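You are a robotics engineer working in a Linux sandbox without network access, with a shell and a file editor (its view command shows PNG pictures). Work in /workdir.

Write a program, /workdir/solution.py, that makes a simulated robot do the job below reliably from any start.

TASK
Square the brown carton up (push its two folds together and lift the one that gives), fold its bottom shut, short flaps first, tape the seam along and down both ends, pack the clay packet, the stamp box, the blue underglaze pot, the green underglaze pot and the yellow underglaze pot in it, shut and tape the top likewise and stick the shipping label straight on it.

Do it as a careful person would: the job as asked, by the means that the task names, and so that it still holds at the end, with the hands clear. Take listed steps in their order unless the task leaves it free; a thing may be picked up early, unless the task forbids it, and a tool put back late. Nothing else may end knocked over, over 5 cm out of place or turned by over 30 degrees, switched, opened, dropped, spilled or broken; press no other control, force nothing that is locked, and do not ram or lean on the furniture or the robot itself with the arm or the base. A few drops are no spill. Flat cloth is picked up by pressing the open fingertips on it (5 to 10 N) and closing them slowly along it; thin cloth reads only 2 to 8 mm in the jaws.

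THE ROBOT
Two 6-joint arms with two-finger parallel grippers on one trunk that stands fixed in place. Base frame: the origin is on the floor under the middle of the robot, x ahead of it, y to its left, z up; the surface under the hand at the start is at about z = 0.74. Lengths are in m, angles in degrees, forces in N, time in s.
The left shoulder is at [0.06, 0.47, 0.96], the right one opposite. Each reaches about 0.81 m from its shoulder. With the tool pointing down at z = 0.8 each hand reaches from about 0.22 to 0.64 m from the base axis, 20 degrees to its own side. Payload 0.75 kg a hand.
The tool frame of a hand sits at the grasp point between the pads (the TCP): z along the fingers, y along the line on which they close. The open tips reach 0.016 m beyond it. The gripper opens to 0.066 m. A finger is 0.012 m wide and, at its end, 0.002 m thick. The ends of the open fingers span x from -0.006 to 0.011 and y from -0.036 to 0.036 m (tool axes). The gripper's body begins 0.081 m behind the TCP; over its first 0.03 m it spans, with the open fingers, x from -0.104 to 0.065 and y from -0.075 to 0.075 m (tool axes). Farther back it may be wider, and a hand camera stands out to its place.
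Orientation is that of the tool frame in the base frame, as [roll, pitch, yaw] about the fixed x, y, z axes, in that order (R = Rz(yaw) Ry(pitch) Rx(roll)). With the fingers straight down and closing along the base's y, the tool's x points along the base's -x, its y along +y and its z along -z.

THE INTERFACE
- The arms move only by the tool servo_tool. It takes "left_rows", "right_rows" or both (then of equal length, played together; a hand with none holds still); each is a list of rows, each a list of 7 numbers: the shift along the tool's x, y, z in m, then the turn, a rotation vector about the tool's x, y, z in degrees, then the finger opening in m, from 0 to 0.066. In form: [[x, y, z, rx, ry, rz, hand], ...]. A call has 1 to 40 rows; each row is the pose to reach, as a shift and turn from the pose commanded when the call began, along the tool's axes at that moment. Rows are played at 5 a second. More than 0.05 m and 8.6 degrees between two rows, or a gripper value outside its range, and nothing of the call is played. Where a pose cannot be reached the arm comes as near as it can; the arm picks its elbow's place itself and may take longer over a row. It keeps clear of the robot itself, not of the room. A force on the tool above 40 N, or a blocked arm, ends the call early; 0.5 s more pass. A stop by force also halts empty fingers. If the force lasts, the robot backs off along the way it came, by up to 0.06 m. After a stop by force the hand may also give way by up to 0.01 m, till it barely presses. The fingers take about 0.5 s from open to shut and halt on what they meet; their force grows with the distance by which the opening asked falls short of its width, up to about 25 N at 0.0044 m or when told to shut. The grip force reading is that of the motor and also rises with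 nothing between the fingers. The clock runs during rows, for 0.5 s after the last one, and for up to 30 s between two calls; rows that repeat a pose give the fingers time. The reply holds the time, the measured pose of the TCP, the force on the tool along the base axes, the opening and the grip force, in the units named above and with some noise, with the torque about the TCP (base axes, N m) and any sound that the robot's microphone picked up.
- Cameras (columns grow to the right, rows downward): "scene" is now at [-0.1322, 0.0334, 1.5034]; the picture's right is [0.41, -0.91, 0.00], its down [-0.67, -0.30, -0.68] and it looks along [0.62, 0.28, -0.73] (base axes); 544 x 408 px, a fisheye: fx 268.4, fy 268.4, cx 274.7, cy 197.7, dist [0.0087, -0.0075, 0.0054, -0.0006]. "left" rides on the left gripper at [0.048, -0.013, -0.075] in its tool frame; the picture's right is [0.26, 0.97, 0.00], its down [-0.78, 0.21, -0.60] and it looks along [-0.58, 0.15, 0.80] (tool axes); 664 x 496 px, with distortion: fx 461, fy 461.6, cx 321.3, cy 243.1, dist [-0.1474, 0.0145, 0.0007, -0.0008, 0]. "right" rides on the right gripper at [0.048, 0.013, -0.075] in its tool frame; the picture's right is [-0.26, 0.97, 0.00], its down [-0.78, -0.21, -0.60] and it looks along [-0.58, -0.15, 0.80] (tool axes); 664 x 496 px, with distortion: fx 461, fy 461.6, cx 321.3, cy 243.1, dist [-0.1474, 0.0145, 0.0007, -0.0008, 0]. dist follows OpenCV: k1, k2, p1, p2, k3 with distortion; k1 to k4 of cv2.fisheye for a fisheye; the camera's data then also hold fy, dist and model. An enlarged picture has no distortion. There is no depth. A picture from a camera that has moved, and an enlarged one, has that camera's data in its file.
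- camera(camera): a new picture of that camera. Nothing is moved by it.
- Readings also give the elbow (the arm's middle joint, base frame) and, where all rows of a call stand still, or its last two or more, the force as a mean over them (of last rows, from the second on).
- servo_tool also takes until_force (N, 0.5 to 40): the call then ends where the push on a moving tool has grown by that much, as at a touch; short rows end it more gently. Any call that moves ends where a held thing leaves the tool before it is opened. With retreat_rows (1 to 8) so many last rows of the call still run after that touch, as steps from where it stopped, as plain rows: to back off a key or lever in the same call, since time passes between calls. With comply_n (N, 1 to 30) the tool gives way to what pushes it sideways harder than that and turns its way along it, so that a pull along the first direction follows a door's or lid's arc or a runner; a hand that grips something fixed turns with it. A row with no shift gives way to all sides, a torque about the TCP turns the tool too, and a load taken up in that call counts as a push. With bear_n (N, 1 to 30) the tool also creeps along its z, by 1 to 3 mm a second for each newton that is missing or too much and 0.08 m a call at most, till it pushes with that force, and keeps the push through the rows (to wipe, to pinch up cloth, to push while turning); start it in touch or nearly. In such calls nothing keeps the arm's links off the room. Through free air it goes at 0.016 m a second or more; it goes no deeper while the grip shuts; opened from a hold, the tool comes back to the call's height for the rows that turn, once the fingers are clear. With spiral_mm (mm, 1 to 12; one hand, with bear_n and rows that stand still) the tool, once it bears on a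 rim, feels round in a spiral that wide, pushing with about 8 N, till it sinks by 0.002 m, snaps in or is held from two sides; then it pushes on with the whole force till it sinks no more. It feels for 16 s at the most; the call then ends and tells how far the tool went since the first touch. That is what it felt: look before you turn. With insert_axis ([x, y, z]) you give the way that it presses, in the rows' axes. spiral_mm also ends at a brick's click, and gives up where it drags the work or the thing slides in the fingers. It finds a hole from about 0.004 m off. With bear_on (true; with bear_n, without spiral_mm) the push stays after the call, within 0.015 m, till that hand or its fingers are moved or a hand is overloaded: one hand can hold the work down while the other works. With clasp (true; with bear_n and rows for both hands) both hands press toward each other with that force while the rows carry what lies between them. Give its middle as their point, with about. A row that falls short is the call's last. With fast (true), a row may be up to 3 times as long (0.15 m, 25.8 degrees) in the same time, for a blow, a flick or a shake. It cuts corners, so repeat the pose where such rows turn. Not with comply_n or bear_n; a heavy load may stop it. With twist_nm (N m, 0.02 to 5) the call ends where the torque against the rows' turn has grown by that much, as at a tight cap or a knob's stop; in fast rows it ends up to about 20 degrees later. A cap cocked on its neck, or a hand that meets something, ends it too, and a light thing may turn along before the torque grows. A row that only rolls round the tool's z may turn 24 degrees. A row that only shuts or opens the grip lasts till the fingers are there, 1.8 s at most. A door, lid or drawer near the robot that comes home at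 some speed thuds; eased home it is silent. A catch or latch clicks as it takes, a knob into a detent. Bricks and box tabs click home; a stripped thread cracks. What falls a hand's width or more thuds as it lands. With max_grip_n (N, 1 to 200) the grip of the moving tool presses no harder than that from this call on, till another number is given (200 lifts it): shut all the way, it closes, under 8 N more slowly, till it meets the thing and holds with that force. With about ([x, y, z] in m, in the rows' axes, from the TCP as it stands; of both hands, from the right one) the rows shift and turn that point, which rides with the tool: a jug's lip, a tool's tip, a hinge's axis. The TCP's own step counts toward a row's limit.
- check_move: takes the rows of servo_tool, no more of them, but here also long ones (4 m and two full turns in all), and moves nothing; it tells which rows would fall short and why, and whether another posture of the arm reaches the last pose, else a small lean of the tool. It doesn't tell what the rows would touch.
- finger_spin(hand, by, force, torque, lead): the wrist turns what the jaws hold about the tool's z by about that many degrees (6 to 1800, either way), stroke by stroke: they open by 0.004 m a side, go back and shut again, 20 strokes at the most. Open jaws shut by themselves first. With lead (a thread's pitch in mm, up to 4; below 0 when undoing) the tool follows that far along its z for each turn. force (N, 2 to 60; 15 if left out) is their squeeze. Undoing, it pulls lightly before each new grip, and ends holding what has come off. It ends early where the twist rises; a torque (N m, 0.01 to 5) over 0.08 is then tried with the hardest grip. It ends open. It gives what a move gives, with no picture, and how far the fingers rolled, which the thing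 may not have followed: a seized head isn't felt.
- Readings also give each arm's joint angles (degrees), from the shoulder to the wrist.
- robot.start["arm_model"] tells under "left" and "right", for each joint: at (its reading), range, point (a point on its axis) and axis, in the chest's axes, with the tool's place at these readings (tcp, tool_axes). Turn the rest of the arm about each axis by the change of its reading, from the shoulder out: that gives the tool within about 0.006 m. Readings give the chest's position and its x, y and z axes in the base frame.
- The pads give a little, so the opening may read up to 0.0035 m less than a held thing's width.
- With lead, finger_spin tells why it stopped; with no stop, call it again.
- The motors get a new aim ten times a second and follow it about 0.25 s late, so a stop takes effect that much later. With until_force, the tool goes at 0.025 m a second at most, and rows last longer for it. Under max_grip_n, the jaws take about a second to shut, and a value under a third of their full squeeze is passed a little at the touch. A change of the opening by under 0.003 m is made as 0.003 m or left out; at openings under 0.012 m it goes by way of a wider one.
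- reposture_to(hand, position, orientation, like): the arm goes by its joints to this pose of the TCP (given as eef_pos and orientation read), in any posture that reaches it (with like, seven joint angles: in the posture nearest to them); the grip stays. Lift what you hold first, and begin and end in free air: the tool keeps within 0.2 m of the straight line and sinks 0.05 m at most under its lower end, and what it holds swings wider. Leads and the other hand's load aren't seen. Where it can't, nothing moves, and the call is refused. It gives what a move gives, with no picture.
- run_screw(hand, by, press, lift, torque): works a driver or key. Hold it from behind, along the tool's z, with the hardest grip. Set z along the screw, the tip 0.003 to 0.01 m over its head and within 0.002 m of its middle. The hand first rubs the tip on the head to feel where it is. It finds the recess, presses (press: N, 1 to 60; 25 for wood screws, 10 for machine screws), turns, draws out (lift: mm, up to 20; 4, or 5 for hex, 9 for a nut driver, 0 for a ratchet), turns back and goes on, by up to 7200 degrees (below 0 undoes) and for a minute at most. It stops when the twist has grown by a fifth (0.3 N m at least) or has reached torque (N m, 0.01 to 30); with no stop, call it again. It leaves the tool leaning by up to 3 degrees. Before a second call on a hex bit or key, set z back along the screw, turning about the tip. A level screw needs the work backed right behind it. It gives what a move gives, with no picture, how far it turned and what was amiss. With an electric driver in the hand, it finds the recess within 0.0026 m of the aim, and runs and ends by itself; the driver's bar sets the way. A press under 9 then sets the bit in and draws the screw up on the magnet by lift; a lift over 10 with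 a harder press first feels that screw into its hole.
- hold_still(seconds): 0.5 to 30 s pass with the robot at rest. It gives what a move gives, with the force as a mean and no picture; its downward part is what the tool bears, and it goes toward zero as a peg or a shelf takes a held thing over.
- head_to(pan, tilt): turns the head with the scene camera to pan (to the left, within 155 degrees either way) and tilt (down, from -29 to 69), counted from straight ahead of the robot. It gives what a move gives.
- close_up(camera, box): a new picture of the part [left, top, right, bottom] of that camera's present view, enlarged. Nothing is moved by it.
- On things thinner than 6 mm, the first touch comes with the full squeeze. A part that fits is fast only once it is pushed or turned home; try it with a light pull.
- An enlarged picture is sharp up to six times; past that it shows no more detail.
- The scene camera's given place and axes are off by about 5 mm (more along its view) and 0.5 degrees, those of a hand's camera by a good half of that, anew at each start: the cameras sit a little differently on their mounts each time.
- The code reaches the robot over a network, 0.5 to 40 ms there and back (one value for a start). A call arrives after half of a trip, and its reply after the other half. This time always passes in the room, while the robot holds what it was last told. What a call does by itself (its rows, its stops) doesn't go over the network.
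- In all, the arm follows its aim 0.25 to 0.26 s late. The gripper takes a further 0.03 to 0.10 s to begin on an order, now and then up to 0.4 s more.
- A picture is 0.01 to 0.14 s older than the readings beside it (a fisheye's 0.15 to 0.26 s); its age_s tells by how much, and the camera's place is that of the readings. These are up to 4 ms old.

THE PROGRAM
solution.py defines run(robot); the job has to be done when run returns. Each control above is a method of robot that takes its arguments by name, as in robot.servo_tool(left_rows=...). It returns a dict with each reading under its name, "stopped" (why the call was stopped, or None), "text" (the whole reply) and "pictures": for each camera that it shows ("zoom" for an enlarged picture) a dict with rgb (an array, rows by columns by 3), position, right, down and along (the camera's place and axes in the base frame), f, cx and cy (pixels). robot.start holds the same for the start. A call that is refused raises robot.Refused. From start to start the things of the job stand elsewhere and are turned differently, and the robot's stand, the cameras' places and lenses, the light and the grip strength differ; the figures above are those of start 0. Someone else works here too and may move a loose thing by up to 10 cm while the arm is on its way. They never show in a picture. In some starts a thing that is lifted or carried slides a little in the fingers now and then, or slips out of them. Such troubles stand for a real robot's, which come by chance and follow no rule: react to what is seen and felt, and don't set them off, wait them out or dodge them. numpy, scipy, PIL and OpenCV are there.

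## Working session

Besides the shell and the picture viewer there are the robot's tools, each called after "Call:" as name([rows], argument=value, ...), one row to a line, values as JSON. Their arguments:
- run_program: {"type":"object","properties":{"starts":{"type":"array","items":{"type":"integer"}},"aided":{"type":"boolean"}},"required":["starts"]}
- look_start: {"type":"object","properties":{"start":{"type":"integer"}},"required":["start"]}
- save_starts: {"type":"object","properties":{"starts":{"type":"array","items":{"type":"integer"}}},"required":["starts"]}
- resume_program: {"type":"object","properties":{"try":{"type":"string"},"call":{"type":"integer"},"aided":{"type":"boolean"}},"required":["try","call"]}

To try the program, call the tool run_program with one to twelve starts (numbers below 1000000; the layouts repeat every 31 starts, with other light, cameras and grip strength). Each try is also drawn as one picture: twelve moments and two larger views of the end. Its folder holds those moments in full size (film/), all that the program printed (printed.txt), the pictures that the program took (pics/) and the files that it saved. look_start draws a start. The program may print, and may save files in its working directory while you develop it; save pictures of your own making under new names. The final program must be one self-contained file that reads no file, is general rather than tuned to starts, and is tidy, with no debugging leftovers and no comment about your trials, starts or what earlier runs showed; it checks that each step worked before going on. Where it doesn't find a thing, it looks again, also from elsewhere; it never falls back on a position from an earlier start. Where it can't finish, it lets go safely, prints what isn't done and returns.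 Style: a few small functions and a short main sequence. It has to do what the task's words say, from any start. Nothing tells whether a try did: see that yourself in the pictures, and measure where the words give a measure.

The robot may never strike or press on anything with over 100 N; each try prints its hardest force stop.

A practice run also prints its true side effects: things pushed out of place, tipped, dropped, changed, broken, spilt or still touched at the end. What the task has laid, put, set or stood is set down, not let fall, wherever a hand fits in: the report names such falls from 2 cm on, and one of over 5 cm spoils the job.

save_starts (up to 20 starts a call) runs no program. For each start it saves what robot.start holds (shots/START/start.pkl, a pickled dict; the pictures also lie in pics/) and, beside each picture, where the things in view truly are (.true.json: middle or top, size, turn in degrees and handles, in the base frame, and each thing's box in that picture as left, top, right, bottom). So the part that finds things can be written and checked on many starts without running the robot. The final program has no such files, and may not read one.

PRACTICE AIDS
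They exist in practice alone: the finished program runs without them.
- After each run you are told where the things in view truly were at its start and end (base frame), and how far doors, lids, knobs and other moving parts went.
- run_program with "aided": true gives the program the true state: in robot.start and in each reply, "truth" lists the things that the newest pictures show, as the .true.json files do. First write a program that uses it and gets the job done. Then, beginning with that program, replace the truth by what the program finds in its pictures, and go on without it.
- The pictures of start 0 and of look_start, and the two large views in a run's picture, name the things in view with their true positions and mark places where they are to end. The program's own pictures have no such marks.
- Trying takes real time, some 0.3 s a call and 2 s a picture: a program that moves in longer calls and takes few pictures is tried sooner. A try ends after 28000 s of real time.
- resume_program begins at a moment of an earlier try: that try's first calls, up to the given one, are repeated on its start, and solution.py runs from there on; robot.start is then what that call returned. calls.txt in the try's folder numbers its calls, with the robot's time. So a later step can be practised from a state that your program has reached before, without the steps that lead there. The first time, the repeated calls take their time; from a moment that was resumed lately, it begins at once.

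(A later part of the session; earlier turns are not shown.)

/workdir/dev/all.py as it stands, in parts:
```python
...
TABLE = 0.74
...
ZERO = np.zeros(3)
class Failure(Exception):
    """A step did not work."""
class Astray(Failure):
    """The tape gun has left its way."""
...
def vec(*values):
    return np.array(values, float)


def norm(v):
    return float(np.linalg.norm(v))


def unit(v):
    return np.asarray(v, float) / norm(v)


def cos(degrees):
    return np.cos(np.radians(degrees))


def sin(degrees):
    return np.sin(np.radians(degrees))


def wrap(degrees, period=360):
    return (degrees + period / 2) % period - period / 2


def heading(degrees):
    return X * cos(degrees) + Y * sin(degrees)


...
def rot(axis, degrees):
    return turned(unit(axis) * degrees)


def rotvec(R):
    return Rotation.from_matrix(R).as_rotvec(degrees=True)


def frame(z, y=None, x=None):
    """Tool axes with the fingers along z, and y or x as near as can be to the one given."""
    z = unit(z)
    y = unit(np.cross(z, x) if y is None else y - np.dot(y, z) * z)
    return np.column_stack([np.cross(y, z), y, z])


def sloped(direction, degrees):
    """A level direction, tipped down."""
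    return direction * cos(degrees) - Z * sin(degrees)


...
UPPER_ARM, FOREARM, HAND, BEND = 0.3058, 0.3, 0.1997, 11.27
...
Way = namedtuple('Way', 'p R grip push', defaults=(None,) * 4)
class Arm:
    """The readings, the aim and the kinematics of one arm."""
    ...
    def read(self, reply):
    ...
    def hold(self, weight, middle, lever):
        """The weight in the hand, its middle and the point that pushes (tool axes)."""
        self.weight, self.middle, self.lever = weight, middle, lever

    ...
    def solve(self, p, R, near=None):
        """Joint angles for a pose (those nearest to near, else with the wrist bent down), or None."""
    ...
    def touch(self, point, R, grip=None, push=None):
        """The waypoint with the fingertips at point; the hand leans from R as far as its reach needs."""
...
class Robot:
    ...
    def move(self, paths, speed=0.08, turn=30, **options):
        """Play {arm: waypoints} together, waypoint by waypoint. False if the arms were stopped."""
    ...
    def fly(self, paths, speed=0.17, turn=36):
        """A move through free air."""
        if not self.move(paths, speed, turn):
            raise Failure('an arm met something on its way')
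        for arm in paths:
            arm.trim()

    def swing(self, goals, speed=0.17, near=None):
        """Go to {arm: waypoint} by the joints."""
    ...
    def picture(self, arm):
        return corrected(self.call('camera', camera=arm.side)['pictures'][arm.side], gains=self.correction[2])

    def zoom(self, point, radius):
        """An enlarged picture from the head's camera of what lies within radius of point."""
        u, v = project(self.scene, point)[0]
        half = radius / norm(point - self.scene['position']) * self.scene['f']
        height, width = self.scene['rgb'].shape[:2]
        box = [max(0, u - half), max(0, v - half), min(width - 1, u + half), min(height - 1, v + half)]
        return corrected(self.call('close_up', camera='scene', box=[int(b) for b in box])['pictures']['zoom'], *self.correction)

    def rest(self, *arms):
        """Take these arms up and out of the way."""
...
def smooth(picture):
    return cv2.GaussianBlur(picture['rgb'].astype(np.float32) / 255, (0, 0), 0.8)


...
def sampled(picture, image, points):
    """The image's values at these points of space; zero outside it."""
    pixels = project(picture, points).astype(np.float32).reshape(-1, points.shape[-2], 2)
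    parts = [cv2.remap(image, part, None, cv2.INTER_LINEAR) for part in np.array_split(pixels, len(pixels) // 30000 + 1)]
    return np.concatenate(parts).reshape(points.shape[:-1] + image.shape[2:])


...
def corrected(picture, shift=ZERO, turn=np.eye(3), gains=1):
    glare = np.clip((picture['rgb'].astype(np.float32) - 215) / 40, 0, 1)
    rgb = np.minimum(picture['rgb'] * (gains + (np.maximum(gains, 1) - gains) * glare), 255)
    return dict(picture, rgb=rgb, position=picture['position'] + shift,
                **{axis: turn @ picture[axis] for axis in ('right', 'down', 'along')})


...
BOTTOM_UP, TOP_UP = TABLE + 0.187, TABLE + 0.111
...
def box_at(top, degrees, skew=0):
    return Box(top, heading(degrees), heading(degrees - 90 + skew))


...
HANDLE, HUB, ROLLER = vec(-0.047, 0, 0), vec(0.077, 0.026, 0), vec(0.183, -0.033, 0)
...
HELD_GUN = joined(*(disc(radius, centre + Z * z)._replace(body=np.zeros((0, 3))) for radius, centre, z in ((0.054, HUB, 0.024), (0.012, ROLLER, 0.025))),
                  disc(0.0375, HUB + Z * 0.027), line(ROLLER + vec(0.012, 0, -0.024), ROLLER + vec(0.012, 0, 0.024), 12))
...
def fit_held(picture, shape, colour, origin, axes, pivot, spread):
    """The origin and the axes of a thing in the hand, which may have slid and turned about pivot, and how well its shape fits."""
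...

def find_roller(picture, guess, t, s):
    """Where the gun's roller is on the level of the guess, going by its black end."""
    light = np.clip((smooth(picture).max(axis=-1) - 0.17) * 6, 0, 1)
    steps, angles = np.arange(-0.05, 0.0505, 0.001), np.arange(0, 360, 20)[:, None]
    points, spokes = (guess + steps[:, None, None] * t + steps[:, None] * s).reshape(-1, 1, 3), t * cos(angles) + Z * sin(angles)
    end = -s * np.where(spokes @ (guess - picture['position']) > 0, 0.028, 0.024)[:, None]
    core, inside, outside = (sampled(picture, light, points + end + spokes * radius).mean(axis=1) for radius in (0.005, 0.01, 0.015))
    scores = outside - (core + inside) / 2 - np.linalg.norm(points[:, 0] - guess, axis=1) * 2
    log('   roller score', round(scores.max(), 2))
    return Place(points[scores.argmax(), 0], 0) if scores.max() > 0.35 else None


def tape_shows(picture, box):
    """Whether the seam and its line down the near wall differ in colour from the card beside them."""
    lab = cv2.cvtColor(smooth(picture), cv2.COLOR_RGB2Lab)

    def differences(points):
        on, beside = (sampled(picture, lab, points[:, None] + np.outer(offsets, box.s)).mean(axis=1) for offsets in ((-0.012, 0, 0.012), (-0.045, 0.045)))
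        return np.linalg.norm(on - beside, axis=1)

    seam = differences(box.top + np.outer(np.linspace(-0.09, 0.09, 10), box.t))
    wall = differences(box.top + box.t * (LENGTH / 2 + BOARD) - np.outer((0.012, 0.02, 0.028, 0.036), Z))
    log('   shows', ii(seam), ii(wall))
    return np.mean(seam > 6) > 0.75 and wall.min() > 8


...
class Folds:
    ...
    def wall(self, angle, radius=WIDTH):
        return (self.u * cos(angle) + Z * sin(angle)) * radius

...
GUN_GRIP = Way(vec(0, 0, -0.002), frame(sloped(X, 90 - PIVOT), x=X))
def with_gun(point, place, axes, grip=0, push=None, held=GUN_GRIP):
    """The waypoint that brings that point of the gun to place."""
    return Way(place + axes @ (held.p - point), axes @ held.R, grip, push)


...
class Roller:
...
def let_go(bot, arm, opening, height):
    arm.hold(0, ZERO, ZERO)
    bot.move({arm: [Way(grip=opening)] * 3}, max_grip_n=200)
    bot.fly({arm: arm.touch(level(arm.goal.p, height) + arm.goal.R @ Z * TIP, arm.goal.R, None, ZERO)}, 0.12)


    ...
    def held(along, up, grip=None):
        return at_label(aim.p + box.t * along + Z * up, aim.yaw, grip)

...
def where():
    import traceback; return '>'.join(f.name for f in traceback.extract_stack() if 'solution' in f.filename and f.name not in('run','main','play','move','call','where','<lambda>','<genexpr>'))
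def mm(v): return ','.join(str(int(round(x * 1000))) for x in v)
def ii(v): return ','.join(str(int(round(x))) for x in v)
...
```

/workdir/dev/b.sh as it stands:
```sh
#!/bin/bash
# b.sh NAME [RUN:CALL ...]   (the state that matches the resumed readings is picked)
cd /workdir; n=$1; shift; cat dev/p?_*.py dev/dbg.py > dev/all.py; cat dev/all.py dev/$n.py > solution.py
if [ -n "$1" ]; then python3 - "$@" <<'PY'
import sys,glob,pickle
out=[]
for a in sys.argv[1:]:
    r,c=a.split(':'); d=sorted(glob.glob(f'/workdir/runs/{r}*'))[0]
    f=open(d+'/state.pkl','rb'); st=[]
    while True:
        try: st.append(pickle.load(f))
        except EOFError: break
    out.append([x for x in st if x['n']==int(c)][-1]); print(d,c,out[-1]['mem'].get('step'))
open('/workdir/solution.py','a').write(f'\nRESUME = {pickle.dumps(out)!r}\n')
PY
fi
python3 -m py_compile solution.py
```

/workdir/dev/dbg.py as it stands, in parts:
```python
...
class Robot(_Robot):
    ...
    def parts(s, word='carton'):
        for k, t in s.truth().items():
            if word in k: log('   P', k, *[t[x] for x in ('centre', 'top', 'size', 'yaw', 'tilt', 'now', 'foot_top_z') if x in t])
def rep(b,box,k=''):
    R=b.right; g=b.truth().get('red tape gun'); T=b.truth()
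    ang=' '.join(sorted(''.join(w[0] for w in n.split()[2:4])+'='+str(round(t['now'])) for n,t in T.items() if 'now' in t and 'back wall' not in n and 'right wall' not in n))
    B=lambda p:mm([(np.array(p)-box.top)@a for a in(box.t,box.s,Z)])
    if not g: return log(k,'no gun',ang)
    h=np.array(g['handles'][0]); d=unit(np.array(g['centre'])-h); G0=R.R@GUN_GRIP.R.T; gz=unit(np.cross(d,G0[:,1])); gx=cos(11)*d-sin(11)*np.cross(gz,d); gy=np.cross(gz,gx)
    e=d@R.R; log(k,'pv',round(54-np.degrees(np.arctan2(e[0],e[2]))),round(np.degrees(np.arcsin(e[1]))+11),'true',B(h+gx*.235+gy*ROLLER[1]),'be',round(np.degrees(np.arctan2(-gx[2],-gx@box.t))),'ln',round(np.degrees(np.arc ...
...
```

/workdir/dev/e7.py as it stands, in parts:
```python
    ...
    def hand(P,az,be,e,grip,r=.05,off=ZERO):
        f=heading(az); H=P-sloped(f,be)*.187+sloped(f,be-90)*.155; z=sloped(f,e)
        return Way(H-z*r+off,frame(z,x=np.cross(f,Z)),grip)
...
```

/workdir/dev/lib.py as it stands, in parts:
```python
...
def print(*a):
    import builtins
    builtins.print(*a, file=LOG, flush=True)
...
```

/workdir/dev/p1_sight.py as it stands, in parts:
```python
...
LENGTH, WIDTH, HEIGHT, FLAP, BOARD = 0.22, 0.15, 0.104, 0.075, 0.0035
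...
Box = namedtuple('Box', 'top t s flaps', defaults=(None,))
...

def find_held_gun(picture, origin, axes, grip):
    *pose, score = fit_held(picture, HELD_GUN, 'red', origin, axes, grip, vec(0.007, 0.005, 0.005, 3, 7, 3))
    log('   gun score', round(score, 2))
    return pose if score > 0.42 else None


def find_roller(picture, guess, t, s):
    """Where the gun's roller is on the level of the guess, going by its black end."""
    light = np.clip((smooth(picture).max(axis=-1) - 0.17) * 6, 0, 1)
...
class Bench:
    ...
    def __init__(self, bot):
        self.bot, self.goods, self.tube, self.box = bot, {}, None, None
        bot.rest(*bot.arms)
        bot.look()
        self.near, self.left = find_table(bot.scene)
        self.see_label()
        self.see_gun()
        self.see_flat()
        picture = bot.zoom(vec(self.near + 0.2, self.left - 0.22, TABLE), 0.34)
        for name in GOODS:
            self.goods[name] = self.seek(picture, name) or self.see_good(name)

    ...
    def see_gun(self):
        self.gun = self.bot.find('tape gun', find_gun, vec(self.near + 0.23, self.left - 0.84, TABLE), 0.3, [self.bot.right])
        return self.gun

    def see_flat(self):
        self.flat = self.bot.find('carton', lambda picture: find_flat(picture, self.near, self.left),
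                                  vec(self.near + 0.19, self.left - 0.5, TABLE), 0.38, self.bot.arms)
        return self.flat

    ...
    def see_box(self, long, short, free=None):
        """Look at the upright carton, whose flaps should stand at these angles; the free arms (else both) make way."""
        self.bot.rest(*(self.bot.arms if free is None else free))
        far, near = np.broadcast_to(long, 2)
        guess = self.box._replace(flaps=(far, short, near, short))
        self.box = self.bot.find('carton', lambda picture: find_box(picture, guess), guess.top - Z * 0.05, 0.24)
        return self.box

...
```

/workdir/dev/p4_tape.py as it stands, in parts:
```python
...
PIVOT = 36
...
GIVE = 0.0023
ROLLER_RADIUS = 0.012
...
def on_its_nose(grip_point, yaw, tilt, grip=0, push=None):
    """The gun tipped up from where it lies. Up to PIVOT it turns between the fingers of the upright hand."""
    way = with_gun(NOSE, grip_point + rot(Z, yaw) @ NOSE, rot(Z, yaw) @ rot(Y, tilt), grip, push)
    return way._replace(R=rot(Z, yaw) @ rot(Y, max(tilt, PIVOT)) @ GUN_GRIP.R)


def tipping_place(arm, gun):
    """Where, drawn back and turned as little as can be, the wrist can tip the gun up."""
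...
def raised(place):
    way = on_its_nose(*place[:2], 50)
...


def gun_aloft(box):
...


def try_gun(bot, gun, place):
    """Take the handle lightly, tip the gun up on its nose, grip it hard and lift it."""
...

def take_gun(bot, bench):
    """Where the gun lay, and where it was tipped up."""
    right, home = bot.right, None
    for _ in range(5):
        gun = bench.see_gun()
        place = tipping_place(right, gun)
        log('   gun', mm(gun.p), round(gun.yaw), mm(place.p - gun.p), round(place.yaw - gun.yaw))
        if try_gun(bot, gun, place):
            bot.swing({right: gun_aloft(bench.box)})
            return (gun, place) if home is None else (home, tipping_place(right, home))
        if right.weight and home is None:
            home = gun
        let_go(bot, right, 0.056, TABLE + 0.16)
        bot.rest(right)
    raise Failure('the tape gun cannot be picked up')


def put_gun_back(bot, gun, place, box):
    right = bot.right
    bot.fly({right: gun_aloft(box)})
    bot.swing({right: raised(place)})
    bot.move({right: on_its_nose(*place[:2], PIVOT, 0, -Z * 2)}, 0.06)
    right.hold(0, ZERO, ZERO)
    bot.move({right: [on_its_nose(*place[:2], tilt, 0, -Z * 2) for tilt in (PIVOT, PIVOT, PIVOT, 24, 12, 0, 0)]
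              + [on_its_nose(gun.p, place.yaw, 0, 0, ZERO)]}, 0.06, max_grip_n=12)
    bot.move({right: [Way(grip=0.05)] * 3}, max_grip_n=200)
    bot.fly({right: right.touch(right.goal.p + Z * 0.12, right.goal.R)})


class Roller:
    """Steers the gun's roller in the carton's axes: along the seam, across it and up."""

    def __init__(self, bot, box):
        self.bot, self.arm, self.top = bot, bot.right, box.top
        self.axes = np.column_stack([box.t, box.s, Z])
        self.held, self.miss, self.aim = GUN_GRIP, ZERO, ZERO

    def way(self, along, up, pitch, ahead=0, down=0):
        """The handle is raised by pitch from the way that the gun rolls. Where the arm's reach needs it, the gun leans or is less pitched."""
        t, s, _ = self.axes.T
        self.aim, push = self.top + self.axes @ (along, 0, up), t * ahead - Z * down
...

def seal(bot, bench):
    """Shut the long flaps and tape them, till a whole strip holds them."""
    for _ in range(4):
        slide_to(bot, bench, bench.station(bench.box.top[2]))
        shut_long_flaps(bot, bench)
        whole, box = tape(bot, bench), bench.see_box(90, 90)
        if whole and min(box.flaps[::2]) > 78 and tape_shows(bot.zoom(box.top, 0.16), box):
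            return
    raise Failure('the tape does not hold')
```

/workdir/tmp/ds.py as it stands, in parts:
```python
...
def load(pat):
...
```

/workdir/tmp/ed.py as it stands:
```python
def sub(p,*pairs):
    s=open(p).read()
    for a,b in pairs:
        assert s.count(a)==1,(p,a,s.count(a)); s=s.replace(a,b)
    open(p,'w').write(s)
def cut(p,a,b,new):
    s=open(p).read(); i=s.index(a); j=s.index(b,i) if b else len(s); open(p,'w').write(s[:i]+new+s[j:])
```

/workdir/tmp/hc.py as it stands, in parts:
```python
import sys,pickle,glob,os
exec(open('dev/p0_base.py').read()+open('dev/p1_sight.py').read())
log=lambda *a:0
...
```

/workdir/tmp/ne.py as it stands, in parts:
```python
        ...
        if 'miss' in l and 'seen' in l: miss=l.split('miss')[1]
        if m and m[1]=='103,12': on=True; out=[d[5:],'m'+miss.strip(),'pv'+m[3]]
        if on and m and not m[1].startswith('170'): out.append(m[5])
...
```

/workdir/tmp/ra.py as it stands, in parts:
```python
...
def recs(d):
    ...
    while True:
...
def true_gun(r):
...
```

View /workdir/tmp/m.png

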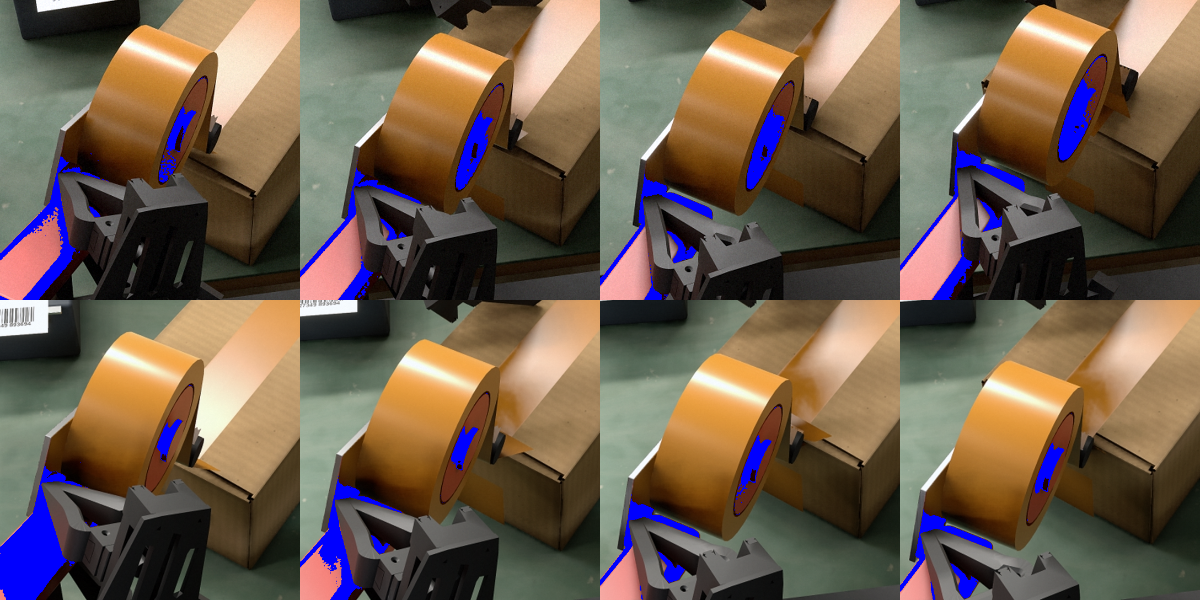

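```bash
cd /workdir; python3 - <<'E'
exec(open('tmp/ed.py').read())
cut('dev/p1_sight.py','def find_roller(','def tape_shows(','''def patch_shift(picture, image, inner, outer):
    """The level shift at which the image is full at the inner points and empty at the outer ones, or None."""
    steps = np.arange(-0.05, 0.0505, 0.001)
    shifts = (steps[:, None, None] * X + steps[:, None] * Y).reshape(-1, 1, 3)
    full, empty = (sampled(picture, image, shifts + np.reshape(points, (-1, 3))).mean(axis=1) for points in (inner, outer))
    scores = full - empty - np.linalg.norm(shifts[:, 0], axis=1) * 2
    log('   patch score', round(scores.max(), 2))
    return shifts[scores.argmax(), 0] if scores.max() > 0.35 else None


SPOKES = np.array([heading(a) for a in range(0, 360, 20)])


def roller_shift(picture, guess, axes):
    """How far the gun's roller is from the guess, going by its black end."""
    dark, spokes = np.clip((0.337 - smooth(picture).max(axis=-1)) * 6, 0, 1), SPOKES @ axes.T
    end = guess + np.outer(np.where(spokes @ (guess - picture['position']) > 0, 0.028, 0.024), axes @ Z)
    return patch_shift(picture, dark, [end + spokes * 0.005, end + spokes * 0.01], end + spokes * 0.015)


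def hub_shift(picture, guess, axes):
    """The same, going by the hub, which is redder than the tape round it."""
    hue, saturation, _ = cv2.split(cv2.cvtColor(smooth(picture), cv2.COLOR_RGB2HSV))
    red = np.clip((29 - abs(wrap(hue))) / 9, 0, 1) * (saturation > 0.4)
    hub, spokes = guess + axes @ (HUB - ROLLER + Z * 0.027), SPOKES @ axes.T
    return patch_shift(picture, red, [hub + spokes * 0.018, hub + spokes * 0.032], hub + spokes * 0.046)


''')
E
cat dev/p?_*.py dev/dbg.py > dev/all.py; cat > tmp/rb.py <<'E'
import sys,glob,pickle,time
sys.argv,args=sys.argv[:1],sys.argv[1:]
exec(open('tmp/ra.py').read().split("if __name__")[0])
log=lambda *a:print(*a,end=' ')
t,s=heading(139),heading(49); B=np.column_stack([t,s,Z]); ims=[]
for a in args:
    d=glob.glob('runs/'+a+'*')[0]
    for r in recs(d):
        p,R,w,q=r['arms'][1]
        if r['cam']!='zoom' or not .015<w<.032 or not true_gun(r): continue
        ro,h,A=true_gun(r); G0=R@GUN_GRIP.R.T
        pitch=np.degrees(np.arctan2(-G0[2,0],-G0[:,0]@heading(140)))
        if pitch>45: continue
        pic=corrected(dict(r['pic'],rgb=cv2.imdecode(r['pic']['rgb'],1)),*r['correction'])
        g=ro+t*.015-s*.005; sh=hub_shift(pic,g,G0)
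        print(a,r['n'],round(pitch),sh is not None and mm((g+sh-ro)@B))
E
python3 tmp/rb.py 113_start21 114_start20
```

```text
   patch score 0.75 113_start21 622 30 5,0,0
   patch score 0.75 113_start21 627 27 6,1,0
   patch score 0.74 113_start21 630 22 7,-2,0
   patch score 0.81 113_start21 634 19 10,0,0
   patch score 0.91 114_start20 470 30 -5,7,0
   patch score 0.96 114_start20 475 27 -1,5,0
   patch score 0.96 114_start20 478 23 1,7,0
   patch score 0.94 114_start20 482 21 -7,10,0
```

```bash
cd /workdir; cat > tmp/ln.py <<'E'
exec(open('dev/all.py').read())
import pickle
st=pickle.load(open('shots/0/start.pkl','rb')); arm=Arm('right',st)
for x in (.38,.43):
 for z in (BOTTOM_UP,TOP_UP):
  box=box_at(vec(x,-.09,z),139); t,s=box.t,box.s
  for lean in (-6,0,8,14):
    out=[]
    for along,up,pitch in ((.103,.012,61),(.112,.022,30),(.126,-.05,23),(.126,-.047,60)):
        axes=frame(-s,x=-t*cos(pitch)-Z*sin(pitch))@rot(Y,lean)
        w=with_gun(ROLLER,box.top+t*along+Z*up,axes)
        q=arm.solve(w.p,w.R)
        out.append(f"p{mm(w.p)} d{norm(w.p-w.R@Z*HAND-arm.shoulder):.3f} q{q is not None and ii(q)}")
    print(x,round(z,2),lean,*out,sep=' | ')
E
python3 tmp/ln.py
```

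```text
0.38 | 0.93 | -6 | p271,32,1114 d0.515 q81,16,75,-49,63,32 | p203,92,1068 d0.556 q95,37,58,-71,82,26 | p182,110,978 d0.557 q97,49,57,-76,84,32 | p252,49,1054 d0.500 q84,20,80,-55,60,42
0.38 | 0.93 | 0 | p258,18,1115 d0.482 q83,9,86,-56,56,40 | p190,78,1069 d0.523 q96,30,72,-75,76,34 | p169,96,979 d0.525 q99,42,71,-80,79,40 | p239,35,1055 d0.466 q86,15,91,-63,54,52
0.38 | 0.93 | 8 | p242,-1,1114 d0.436 q85,3,99,-68,49,53 | p174,58,1068 d0.479 q98,22,87,-82,70,43 | p153,76,978 d0.481 q101,35,86,-87,74,50 | p223,16,1054 d0.422 q88,9,103,-77,50,66
0.38 | 0.93 | 14 | p231,-17,1111 d0.401 q86,-2,108,-79,46,64 | p164,42,1067 d0.444 q99,17,97,-88,67,50 | p143,60,977 d0.447 q102,31,96,-93,71,58 | p212,0,1051 d0.388 q90,6,112,-88,48,78
0.38 | 0.85 | -6 | p271,32,1038 d0.479 q81,17,87,-56,54,45 | p203,92,992 d0.537 q95,41,67,-73,78,38 | p182,110,902 d0.553 q97,55,60,-77,82,41 | p252,49,978 d0.473 q84,24,89,-62,53,55
0.38 | 0.85 | 0 | p258,18,1039 d0.446 q83,13,97,-65,49,55 | p190,78,993 d0.504 q96,35,79,-78,74,45 | p169,96,903 d0.521 q99,50,73,-82,78,50 | p239,35,979 d0.440 q86,20,98,-72,49,67
0.38 | 0.85 | 8 | p242,-1,1038 d0.400 q85,7,109,-81,45,71 | p174,58,992 d0.460 q98,29,93,-86,69,56 | p153,76,902 d0.478 q101,44,87,-90,74,60 | p223,16,978 d0.396 q88,16,110,-88,48,84
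0.38 | 0.85 | 14 | p231,-17,1035 d0.366 q86,4,117,-94,45,84 | p164,42,991 d0.425 q99,25,102,-94,67,64 | p143,60,901 d0.445 q102,40,97,-97,72,68 | p212,0,975 d0.364 q90,14,117,-100,49,97
0.43 | 0.93 | -6 | p321,32,1114 d0.523 q75,18,72,-46,59,26 | p253,92,1068 d0.554 q89,37,59,-71,77,25 | p232,110,978 d0.553 q92,48,59,-77,79,32 | p302,49,1054 d0.506 q78,21,78,-53,55,37
0.43 | 0.93 | 0 | p308,18,1115 d0.489 q76,11,84,-53,51,34 | p240,78,1069 d0.521 q90,30,73,-76,71,32 | p219,96,979 d0.520 q93,41,73,-82,74,41 | p289,35,1055 d0.472 q79,16,89,-62,49,47
0.43 | 0.93 | 8 | p292,-1,1114 d0.443 q77,4,97,-66,42,48 | p224,58,1068 d0.475 q92,22,88,-84,64,43 | p203,76,978 d0.474 q95,34,88,-91,69,51 | p273,16,1054 d0.426 q81,10,102,-78,43,63
0.43 | 0.93 | 14 | p281,-17,1111 d0.407 q78,-1,107,-80,38,61 | p214,42,1067 d0.439 q92,17,98,-91,61,51 | p193,60,977 d0.440 q95,30,98,-98,67,59 | p262,0,1051 d0.391 q82,6,111,-92,41,78
0.43 | 0.85 | -6 | p321,32,1038 d0.488 q75,19,84,-54,50,39 | p253,92,992 d0.535 q89,40,67,-74,73,36 | p232,110,902 d0.549 q92,55,61,-79,77,41 | p302,49,978 d0.480 q78,25,86,-61,48,51
0.43 | 0.85 | 0 | p308,18,1039 d0.454 q76,14,94,-64,44,50 | p240,78,993 d0.501 q90,34,80,-80,68,45 | p219,96,903 d0.516 q93,49,74,-85,73,50 | p289,35,979 d0.446 q79,21,96,-73,44,63
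0.43 | 0.85 | 8 | p292,-1,1038 d0.407 q77,8,107,-82,39,69 | p224,58,992 d0.455 q92,28,94,-90,64,56 | p203,76,902 d0.472 q95,43,89,-94,69,61 | p273,16,978 d0.401 q81,16,108,-92,42,83
0.43 | 0.85 | 14 | p281,-17,1035 d0.372 q78,5,115,-98,38,85 | p214,42,991 d0.420 q92,24,103,-98,62,65 | p193,60,901 d0.438 q95,39,99,-102,68,70 | p262,0,975 d0.368 q82,14,117,-107,43,98
```

```bash
cd /workdir; cat > tmp/rc.py <<'E'
import sys,glob,pickle,time
sys.argv,args=sys.argv[:1],sys.argv[1:]
exec(open('tmp/ra.py').read().split("if __name__")[0])
sc=[]; log=lambda *a:sc.append(a[-1])
t,s=heading(139),heading(49); B=np.column_stack([t,s,Z]); E=[]
for a in args:
  for d in sorted(glob.glob('runs/'+a+'*')):
    last=0
    for r in recs(d):
        p,R,w,q=r['arms'][1]
        if r['cam']!='zoom' or not .015<w<.032 or not true_gun(r): continue
        ro,h,A=true_gun(r); G0=R@GUN_GRIP.R.T
        first=r['n']-last>25; last=r['n']
        if not first: continue
        pic=corrected(dict(r['pic'],rgb=cv2.imdecode(r['pic']['rgb'],1)),*r['correction'])
        G=G0@rot(Y,7); g=p+G@(ROLLER-GUN_GRIP.p); sc.clear()
        sh=roller_shift(pic,g,G); hs=hub_shift(pic,g,G)
        o,ax,f=fit_held(pic,HELD_GUN,'red',p-G@GUN_GRIP.p,G,GUN_GRIP.p,vec(.002,.002,.003,2,6,1))
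        print(d[5:],r['n'],'prior',mm((g-ro)@B),'roller',sh is not None and mm((g+sh-ro)@B),'shift',sh is not None and mm(sh@B),'hub',hs is not None and mm(hs@B),*sc,'fit',mm((o+ax@ROLLER-ro)@B),round(f,2))
E
python3 tmp/rc.py 109 112; grep -h "^-150,-42" runs/109*/log.txt runs/112*/log.txt | awk '{printf "%s ",$7}'
```

```text
109_start10 166 prior -10,22,-1 roller -7,-6,-1 shift 3,-28,0 hub -2,-13,0 0.7 0.75 fit -5,-7,-6 0.68
109_start10 413 prior -8,23,-2 roller -12,-2,-2 shift -5,-25,0 hub -9,-11,0 0.7 0.75 fit -7,-4,-4 0.67
109_start2 190 prior -9,15,12 roller 6,-8,12 shift 15,-24,0 hub 18,-14,0 0.69 0.95 fit -1,-3,-1 0.68
109_start20 193 prior -7,-14,2 roller -1,-9,2 shift 6,5,0 hub 10,-4,0 0.41 0.87 fit -5,-9,-4 0.69
109_start20 436 prior -5,-11,3 roller 6,-11,3 shift 11,-1,0 hub 8,-4,0 0.46 0.86 fit 3,-7,4 0.65
109_start7 166 prior -8,-14,8 roller 8,-12,8 shift 16,2,0 hub 23,-5,0 0.43 0.83 fit -3,-6,-4 0.69
109_start7 413 prior -11,-11,5 roller 0,-9,5 shift 11,1,0 hub 15,-6,0 0.39 0.83 fit -6,-9,-3 0.68
112_start12 206 prior 1,-19,-14 roller -11,-4,-14 shift -12,14,0 hub -8,0,0 0.47 0.82 fit -3,-10,-3 0.65
112_start20 190 prior -6,-13,3 roller 1,-12,3 shift 6,1,0 hub 13,-8,0 0.41 0.87 fit -2,-13,-1 0.69
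112_start20 432 prior -6,-17,1 roller 1,-14,1 shift 8,3,0 hub 6,-2,0 0.49 0.85 fit 3,-12,8 0.66
112_start20 499 prior -4,-14,2 roller 2,-12,2 shift 7,2,0 hub 4,-3,0 0.52 0.85 fit 2,-9,6 0.64
112_start20 566 prior -5,-18,2 roller 4,-14,2 shift 9,4,0 hub 5,-2,0 0.43 0.83 fit -1,-8,2 0.64
112_start20 634 prior -7,-15,1 roller 10,-8,1 shift 17,7,0 hub 6,3,0 0.4 0.83 fit -3,0,-3 0.64
112_start21 183 prior 6,15,-3 roller -7,-3,-3 shift -14,-19,0 hub -11,-11,0 0.47 0.95 fit 2,-4,-1 0.61
112_start21 253 prior 2,9,-4 roller -1,-5,-4 shift -3,-14,0 hub -6,-7,0 0.41 0.97 fit -2,-2,-3 0.6
112_start21 332 prior 4,15,-3 roller -10,-8,-3 shift -13,-23,0 hub -9,-15,0 0.52 0.95 fit 0,-11,0 0.64
112_start21 580 prior 5,15,-2 roller -8,-5,-2 shift -13,-20,0 hub -12,-12,0 0.46 0.96 fit 3,-6,4 0.68
112_start21 654 prior 5,5,-4 roller -6,-5,-4 shift -11,-10,0 hub -7,-8,0 0.43 0.98 fit 2,-6,3 0.68
112_start21 730 prior 4,-12,-3 roller 0,-8,-3 shift -4,5,0 hub 4,-3,0 0.41 0.81 fit 2,-5,2 0.64
112_start21 804 prior 6,-4,-1 roller 4,-6,-1 shift -3,-2,0 hub -5,-3,0 0.41 0.85 fit 4,-3,2 0.67
112_start22 171 prior -1,12,-3 roller -5,-6,-3 shift -4,-17,0 hub -3,-11,0 0.68 0.98 fit 0,-6,-4 0.66
112_start22 421 prior 4,11,-4 roller -5,-2,-4 shift -9,-13,0 hub -3,-9,0 0.62 0.98 fit 2,-2,0 0.65
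112_start5 189 prior -10,-11,0 roller 3,-13,0 shift 13,-2,0 hub 16,-9,0 0.52 0.92 fit -6,-9,-6 0.67
112_start5 455 prior -23,-82,9 roller False shift False hub False 0.21 -0.0 fit -71,53,108 0.5
-154,6,-36 -151,-5,-37 -159,0,-47 -154,-9,-43 -156,-8,-50 -154,4,-40 -154,-7,-41 -150,14,-37 -155,1,-48 -158,-6,-55 -153,-5,-57 -157,-10,-52 -151,-6,-42 -155,14,-41 -151,12,-38 -157,19,-49 -156,5,-45 -153,5,-40 -157,6,-42 -158,4,-38 -150,5,-44 -151,-1,-49 -157,6,-42 -142,42,-89 
```

```bash
cd /workdir; python3 - <<'E'
exec(open('tmp/ed.py').read())
cut('dev/p1_sight.py','def find_held_gun(','def patch_shift(','''def find_held_gun(picture, origin, axes, grip):
    """Its origin and its axes, if it hangs about as expected."""
    seen, turn, score = fit_held(picture, HELD_GUN, 'red', origin, axes, grip, vec(0.002, 0.002, 0.003, 2, 6, 1))
    log('   gun score', round(score, 2), mm(seen + turn @ ROLLER - origin - axes @ ROLLER))
    return (seen, turn) if score > 0.52 and norm(seen - origin + (turn - axes) @ ROLLER) < 0.05 else None


''')
cut('dev/p4_tape.py','def take_gun(','def seal(','''def take_gun(bot, bench):
    right = bot.right
    for _ in range(5):
        gun = bench.gun
        place = tipping_place(right, gun)
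        log('   gun', mm(gun.p), round(gun.yaw), mm(place.p - gun.p), round(place.yaw - gun.yaw))
        if try_gun(bot, gun, place):
            return bot.swing({right: gun_aloft(bench.box)})
        let_go(bot, right, 0.056, TABLE + 0.16)
        bot.rest(right)
        bench.see_gun()
    raise Failure('the tape gun cannot be picked up')


def stand_gun_on_nose(bot, place):
    """A gun that has swung down between the fingers meets the table early; it is tipped back there and brought again."""
    right = bot.right
    for _ in range(3):
        bot.swing({right: raised(place)})
        if bot.move({right: on_its_nose(*place[:2], PIVOT, 0, -Z * 2)}, 0.06, until_force=18):
            return
        height = right.p[2] - TABLE
        bot.move({right: [Way(right.p - (heading(place.yaw) * sin(a) + Z * (1 - cos(a))) * height * 0.8, right.R, 0, -Z * 3) for a in (15, 30, 45, 55)]}, 0.06)
        bot.move({right: Way(right.goal.p + Z * 0.06, push=ZERO)})


def put_gun_back(bot, bench, home):
    right, place = bot.right, tipping_place(bot.right, home)
    bot.fly({right: gun_aloft(bench.box)})
    stand_gun_on_nose(bot, place)
    right.hold(0, ZERO, ZERO)
    bot.move({right: [on_its_nose(*place[:2], tilt, 0, -Z * 2) for tilt in (PIVOT, PIVOT, PIVOT, 24, 12, 0, 0)]
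              + [on_its_nose(home.p, place.yaw, 0, 0, ZERO)]}, 0.06, max_grip_n=12)
    bot.move({right: [Way(grip=0.05)] * 3}, max_grip_n=200)
    bot.fly({right: right.touch(right.goal.p + Z * 0.12, right.goal.R)})
    bot.rest(right)
    bench.see_gun()
    log('   back', mm(bench.gun.p - home.p), round(bench.gun.yaw - home.yaw))


class Roller:
    """Steers the gun's roller in the carton's axes: along the seam, across it and up."""

    def __init__(self, bot, box):
        self.bot, self.arm, self.top = bot, bot.right, box.top
        self.axes = np.column_stack([box.t, box.s, Z])
        self.held, self.miss, self.aim = GUN_GRIP, ZERO, ZERO
        self.swivel(-7)

    def way(self, along, up, pitch, ahead=0, down=0):
        """The handle is raised by pitch from the way that the gun rolls. Where the arm's reach needs it, the gun leans or is less pitched."""
        t, s, _ = self.axes.T
        self.aim, push = self.top + self.axes @ (along, 0, up), t * ahead - Z * down
        for ease in np.linspace(0, 1, 60):
            angle = np.interp(ease, (0.2, 1), (pitch, 80))
            axes = frame(-s, x=-t * cos(angle) - Z * sin(angle)) @ rot(Y, min(6, 30 * ease))
            soft = axes @ unit(np.cross(Z, ROLLER))
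            way = with_gun(ROLLER, self.aim - self.axes @ self.miss + soft * (soft @ push) * GIVE, axes, 0, push, self.held)
            if norm(way.p - way.R @ Z * HAND - self.arm.shoulder) < 0.592:
                break
        return way

    def go(self, *poses, speed=0.045):
        """What is heard on the way: tape that comes off the roll rips, and snaps where it parts."""
        self.bot.heard = []
        for pose in poses:
            if not self.bot.move({self.arm: [self.way(*pose)]}, speed):
                raise Astray('the tape gun is stuck')
            rep(self.bot, Box(self.top, *self.axes.T[:2]), mm(pose[:2]) + ' ' + ii(pose[2:]))
        return self.bot.heard

    def hangs(self, held):
        self.held, self.arm.lever = held, held.R.T @ (ROLLER - held.p)

    def swivel(self, degrees):
        """Take the gun to have turned between the fingers."""
        self.hangs(self.held._replace(R=rot(Y, degrees) @ self.held.R))

    def gun_axes(self):
        return self.arm.R @ self.held.R.T

    def hangs_well(self):
        """Bring the gun over the far edge, and measure how it hangs from the hand."""
        arm = self.arm
        self.bot.fly({arm: self.way(-0.11, 0.05, 110)}, 0.1)
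        axes = self.gun_axes()
        origin = arm.p - axes @ self.held.p
        seen = find_held_gun(self.bot.zoom(origin + axes @ X * 0.11, 0.135), origin, axes, self.held.p)
        if seen:
            origin, axes = seen
            self.hangs(Way(axes.T @ (arm.p - origin), axes.T @ arm.R))
            log(self.bot.n, 'seen', mm((origin + axes @ ROLLER - self.top) @ self.axes), 'held', mm(self.held.p - GUN_GRIP.p), ii(rotvec(GUN_GRIP.R @ self.held.R.T)))
        return bool(seen)

    def seen_off(self, finder, up=0.0):
        """How far the roller is seen to be from its aim; zero where it is hidden."""
        shift = finder(self.bot.zoom(self.aim, 0.13), self.aim + Z * up, self.gun_axes())
        log(self.bot.n, 'seen', shift is not None and mm((self.aim + shift - self.top) @ self.axes), 'miss', mm(self.miss))
        return ZERO if shift is None else shift @ self.axes

    def sunk(self):
        """How much lower than expected the roller has found the carton."""
        arm = self.arm
        return (arm.goal.p - arm.p + (arm.goal.R - arm.R) @ arm.lever)[2]

    def land(self):
        """Hop over the far edge and bear on the top; farther in, if the roller goes down beside the carton."""
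        sounds = []
        for along in (-0.094, -0.086, -0.078):
            sounds += self.go((-0.12, 0.036, 116), (along, 0.028, 108))
            ahead, across, _ = self.seen_off(roller_shift, -0.006)
            self.swivel(-0.7 * np.degrees(across / ROLLER[0]))
            sounds += self.go(*[(along + np.clip(-ahead - 0.008, 0, 0.014), *pose) for pose in ((0.026, 107), (ROLLER_RADIUS, 103, 1, 9))])
            log('   sunk', round(self.sunk(), 4))
            if self.sunk() < 0.009:
                return sounds
            self.miss = self.miss + Z * 0.3 * self.sunk()
        raise Astray('the roller misses the top')

    def follow(self, along, pitch, share=0.0):
        """Roll on along the top. The height felt, the way off the seam and that share of the lag are made up for."""
        sounds = self.go((along, ROLLER_RADIUS, pitch, 1, 9))
        off = self.seen_off(roller_shift) + Z * self.sunk()
        if off[2] > 0.015 or off[0] < -0.035:
            raise Astray('the roller has caught')
        self.miss = self.miss + off * (share, 0.7, 0.7)
        return sounds


def roll_up_far_end(roller):
    roller.bot.fly({roller.arm: roller.way(-0.11, 0.05, 110)}, 0.05)
    roller.go((-0.155, 0.04, 115), (-0.15, -0.042, 134), speed=0.1)
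    roller.go((-0.126, -0.042, 134), (-0.125, -0.032, 134, 9))
    return roller.go((-0.125, 0.008, 130, 8))


def roll_along_seam(roller, left):
    """The left hand lets go of the flaps once the tape holds them, and then presses the carton to the table."""
    bot, top, (t, s, _) = roller.bot, roller.top, roller.axes.T
    slant, spot = frame(sloped(rot(Z, -54) @ -t, 48), x=-Z), top - t * 0.03 + s * 0.03
    sounds = roller.go((-0.125, 0.014, 124, 1)) + roller.land()
    sounds += roller.follow(-0.075, 99) + roller.follow(-0.05, 93) + roller.follow(-0.015, 84)
    bot.fly({left: [Way(push=ZERO), Way(left.goal.p + Z * 0.03 + t * 0.02), Way(left.goal.p + Z * 0.05 + t * 0.06 + s * 0.12),
                    left.touch(top + s * 0.16 + Z * 0.05, slant, 0)]})
    sounds += roller.follow(0.02, 76, 0.5) + roller.follow(0.055, 68, 0.9)
    sounds += roller.go((0.1, ROLLER_RADIUS, 61, 1, 8), (0.104, 0.014, 60, 0, 1), (0.112, 0.024, 50), (0.116, 0.022, 30))
    roller.miss = roller.miss + np.clip(roller.seen_off(hub_shift), (-0.03, 0, 0), (0.005, 0, 0))
    roller.swivel(2)
    bot.fly({left: left.touch(spot + Z * 0.04, slant)})
    bot.move({left: [left.touch(spot + Z * 0.003, slant, 0, -Z * 7), Way(push=t * 2.5 - Z * 11)]}, 0.04)
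    return sounds


def roll_down_near_end(roller):
    """What is heard till the roller has run down the wall. The blade then parts the tape."""
    sounds = roller.go((0.114, 0.02, 29), (0.115, ROLLER_RADIUS, 28, 1, 4), (0.137, ROLLER_RADIUS, 26, 1, 4),
                       (0.136, -0.014, 24), (0.127, -0.016, 23), (0.126, -0.02, 23, -6), (0.126, -0.05, 23, -6))
    roller.go((0.126, -0.047, 45, -6), (0.126, -0.047, 60, -4))
    roller.go((0.17, -0.04, 60), (0.17, 0.07, 75), speed=0.1)
    return sounds


def roll_tape(roller):
    """One strip from end to end. True if it was heard to come off the roll from the start, and in one piece."""
    bot, (left, right) = roller.bot, roller.bot.arms
    try:
        start = roll_up_far_end(roller)
        if 'rip' not in start:
            raise Astray('the tape has not taken hold')
        whole = 'snap' not in start + roll_along_seam(roller, left) + roll_down_near_end(roller)
    except Astray as astray:
        log('   again', astray)
        drawn = right.p - roller.gun_axes() @ X * 0.04
        bot.move({right: [Way(right.p, right.R, 0, ZERO), Way(drawn), right.touch(drawn + Z * 0.08, right.R)]}, 0.06)
        whole = False
    drawn = left.goal.p - left.goal.R @ Z * 0.025
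    bot.fly({left: [Way(push=ZERO), Way(drawn), Way(grip=0.05), Way(drawn + Z * 0.07 + Y * 0.12)]}, 0.1)
    log('   strip', whole)
    return whole


def tape(bot, bench):
    """One stroke of the gun over the flaps that the left hand holds shut. True if it went well."""
    box = bench.box._replace(top=bench.box.top + Z * BOARD)
    if norm(bench.gun.p - bench.see_gun().p) > 0.025:
        bench.gun_home = bench.gun
    for _ in range(3):
        take_gun(bot, bench)
        try:
            roller = Roller(bot, box)
            if roller.hangs_well():
                return roll_tape(roller)
        finally:
            if bot.right.width > 0.015:
                put_gun_back(bot, bench, bench.gun_home)
    raise Failure('the tape gun does not stay in the hand')


''')
sub('dev/p1_sight.py',("        self.see_gun()\n        self.see_flat()","        self.gun_home = self.see_gun()\n        self.see_flat()"))
sub('dev/dbg.py',("bot=s)\n","bot=s)\n                s.bench.__dict__.setdefault('gun_home', s.bench.gun)\n"))
E
cat > dev/e26.py <<'E'
def main(b):
    b.quiet=True; B=b.bench
    log(tape(b,B)); box=B.see_box(90,90); tape_shows(b.zoom(box.top,.16),box)
E
sed -i "s/if m and m\[1\]=='103,12'/if m and m[1] in('103,12','100,12')/" tmp/ne.py; dev/b.sh e26 112_start21:568 112_start20:421 112_start5:443
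```

```text
/workdir/runs/112_start21 568 long2
/workdir/runs/112_start20 421 long2
/workdir/runs/112_start5 443 long2
```

Call:
resume_program(try="112_start21", call=568, aided=true)

```text
start 21: the program ran to its end; ended at 1317 s after 68 calls; force stops 0; side effects: none; picture: runs/115_start21/film.png
truly, at the start (base frame, m): brown carton middle [0.469, -0.26, 0.742], turned -88.0 degrees; clay packet middle [0.362, 0.066, 0.759], turned 47.0 degrees; brown carton inside top [0.419, -0.262, 0.818], turned -88.0 degrees; stamp box middle [0.623, -0.131, 0.756], turned 47.0 degrees; blue underglaze pot middle [0.469, -0.029, 0.763], turned -80.0 degrees; green underglaze pot middle [0.464, 0.092, 0.763], turned -90.0 degrees; yellow underglaze pot middle [0.319, -0.051, 0.763], turned 22.0 degrees; shipping label middle [0.553, 0.03, 0.815], turned -86.0 degrees; brown carton back wall middle [0.474, -0.41, 0.751], turned to 178.0 degrees (shut 90.0, open 0.0); brown carton back bottom flap middle [0.381, -0.414, 0.751], turned to 0.0 degrees (shut 90.0, open 0.0); brown carton back top flap middle [0.568, -0.407, 0.751], turned to 0.0 degrees (shut 90.0, open 0.0); brown carton left wall middle [0.467, -0.225, 0.748], turned to 2.0 degrees (shut 90.0, open 0.0); brown carton front bottom flap middle [0.375, -0.264, 0.742], turned to 0.0 degrees (shut 90.0, open 0.0); brown carton left bottom flap middle [0.377, -0.229, 0.748], turned to 0.0 degrees (shut 90.0, open 0.0); brown carton front top flap middle [0.562, -0.257, 0.742], turned to 0.0 degrees (shut 90.0, open 0.0); brown carton left top flap middle [0.557, -0.222, 0.748], turned to 0.0 degrees (shut 90.0, open 0.0)
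truly, at the end (base frame, m): brown carton middle [0.428, -0.047, 0.797], turned -40.0 degrees; shipping label middle [0.553, 0.03, 0.815], turned -86.0 degrees; red wedge middle [0.425, 0.586, 0.797], turned -90.0 degrees; middle mould piece middle [0.435, 0.464, 0.779], turned -98.0 degrees; middle mould piece middle [0.5, 0.379, 0.779], turned -85.0 degrees; slip funnel middle [0.425, 0.637, 0.769], turned -90.0 degrees; pressure block middle [0.545, 0.465, 0.775], turned -86.0 degrees; slip funnel middle [0.425, 0.683, 0.769], turned -90.0 degrees; brown carton back top flap middle [0.358, -0.139, 0.853], turned to 90.0 degrees (shut 90.0, open 0.0); brown carton right top flap middle [0.436, -0.156, 0.846], turned to 94.0 degrees (shut 90.0, open 0.0); funnel stand middle [0.425, 0.683, 0.751], turned -90.0 degrees; brown carton back wall middle [0.333, -0.168, 0.797], turned to 92.4 degrees (shut 90.0, open 0.0); red tape gun middle [0.494, -0.641, 0.769], turned -7.0 degrees; slip funnel middle [0.425, 0.729, 0.769], turned -90.0 degrees; brown carton right wall middle [0.466, -0.179, 0.797], turned to 87.6 degrees (shut 90.0, open 0.0)
truly, parts that move: brown carton back wall turns from 90 (shut) to 0 (open) degrees: 178 at the start, 92.4 to 178 on the way, 92.4 at the end; brown carton back bottom flap turns from 90 (shut) to 0 (open) degrees: 0 at the start, 0 to 90.1 on the way, 90 at the end; brown carton back top flap turns from 90 (shut) to 0 (open) degrees: 0 at the start, 0 to 90.2 on the way, 90 at the end; brown carton left wall turns from 90 (shut) to 0 (open) degrees: 2 at the start, 2 to 87.6 on the way, 87.6 at the end; brown carton front bottom flap turns from 90 (shut) to 0 (open) degrees: 0 at the start, 0 to 0 on the way, 0 at the end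; brown carton left bottom flap turns from 90 (shut) to 0 (open) degrees: 0 at the start, 0 to 89.7 on the way, 89.7 at the end; brown carton front top flap turns from 90 (shut) to 0 (open) degrees: 0 at the start, 0 to 90.4 on the way, 90.4 at the end; brown carton left top flap turns from 90 (shut) to 0 (open) degrees: 0 at the start, 0 to 92.6 on the way, 92.4 at the end
```

```bash
cd /workdir; cat > dev/t.sh <<'E'
#!/bin/bash
for d in /workdir/runs/$1*; do echo "== $d"; grep -v "heard: rip$\|patch score\|^   score" $d/log.txt | sed 's/ l:[-0-9,]*//; s/ true / /; s/ f [-0-9,]*//; s/seal>tape>roll_tape>//; s/tape>roll_tape>//' | cut -c1-${W:-110} | paste - - | column -t -s$'\t'; done
E
chmod +x dev/t.sh; W=70 dev/t.sh 115
```

```text
== /workdir/runs/115_start21dev/t.sh: line 2: column: command not found
```

```bash
cd /workdir; sed -i "s/ | paste - - | column.*; done/ | paste -d'|' - - - ; done/" dev/t.sh; W=70 dev/t.sh 115
```

```text
== /workdir/runs/115_start21
   gun 451,-652,769 -7 0,0,0 0|   gun score 0.67 -11,-18,7|580 seen -112,-27,54 held 6,1,-15 -4,6,0
-155,40 115 pv 5 1 -159,1,35 be 115 ln -1|-150,-42 134 pv 6 0 -154,6,-46 be 134 ln 0|-126,-42 134 pv 6 0 -128,7,-50 be 135 ln 0
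-125,-32 134,9 pv 6 -6 -124,9,-44 be 130 ln -1|-125,8 130,8 pv 6 -7 -124,7,-7 be 126 ln -1|-125,14 124,1 pv 9 -1 -122,18,3 be 124 ln 3
-120,36 116 pv 9 -1 -122,16,24 be 116 ln 3|-94,28 108 pv 8 -1 -98,15,15 be 108 ln 2|590 seen -90,7,28 miss 0,0,0
-94,26 107 pv 8 0 -96,7,14 be 107 ln 0|-94,12 103,1,9 pv 6 3 -95,6,13 be 106 ln 0|   sunk -0.0061
-75,12 99,1,9 pv 6 3 -74,6,12 be 102 ln 0|594 seen -76,6,12 miss 0,0,0|-50,12 93,1,9 pv 6 4 -46,0,12 be 97 ln -1
596 seen -49,0,12 miss 0,5,-5|-15,12 84,1,9 pv 5 1 -15,-4,12 be 85 ln -2|598 seen -17,-4,12 miss 0,6,-7
20,12 76,1,9 pv 3 0 16,-3,12 be 76 ln -3|601 seen 15,-5,12 miss 0,3,-11|55,12 68,1,9 pv 2 -1 47,-6,11 be 67 ln -5
603 seen 43,-6,12 miss -2,0,-15|   ! 604 roll_along_seam>go heard: rip, rip|100,12 61,1,8 pv 1 -3 100,-6,12 be 58 ln -7
104,14 60,0,1 pv 2 -1 101,-5,12 be 58 ln -6|112,24 50 pv 1 -1 110,-8,18 be 49 ln -7|116,22 30 pv 1 -1 106,-5,19 be 28 ln -7
608 seen 107,5,22 miss -13,-5,-17|114,20 29 pv 2 -1 114,3,18 be 28 ln -4|115,12 28,1,4 pv 2 -1 128,3,-8 be 28 ln -4
137,12 26,1,4 pv 1 -2 146,2,-9 be 26 ln -4|136,-14 24 pv 2 -2 134,6,-15 be 23 ln -4|127,-16 23 pv 2 -1 128,5,-21 be 21 ln -4
126,-20 23,-6 pv -2 2 127,-6,-26 be 23 ln -7|126,-50 23,-6 pv -7 4 128,-22,-53 be 25 ln -13|   ! 618 roll_down_near_end>go heard: snap
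126,-47 45,-6 pv -9 6 132,-31,-56 be 49 ln -15|126,-47 60,-4 pv -8 7 141,-27,-50 be 65 ln -14|170,-40 60 pv 4 0 176,9,-48 be 59 ln -2
170,70 75 pv 5 1 185,14,57 be 75 ln -1|   strip True|   back 3,3,0 1
True|635 box 381,-107,851 139 skew 1 err 1,0 -1,-1 93,88,87,93 bt=90 rt=94|   shows 14,12,14,19,24,27,27,25,21,15 16,16,15,12
```

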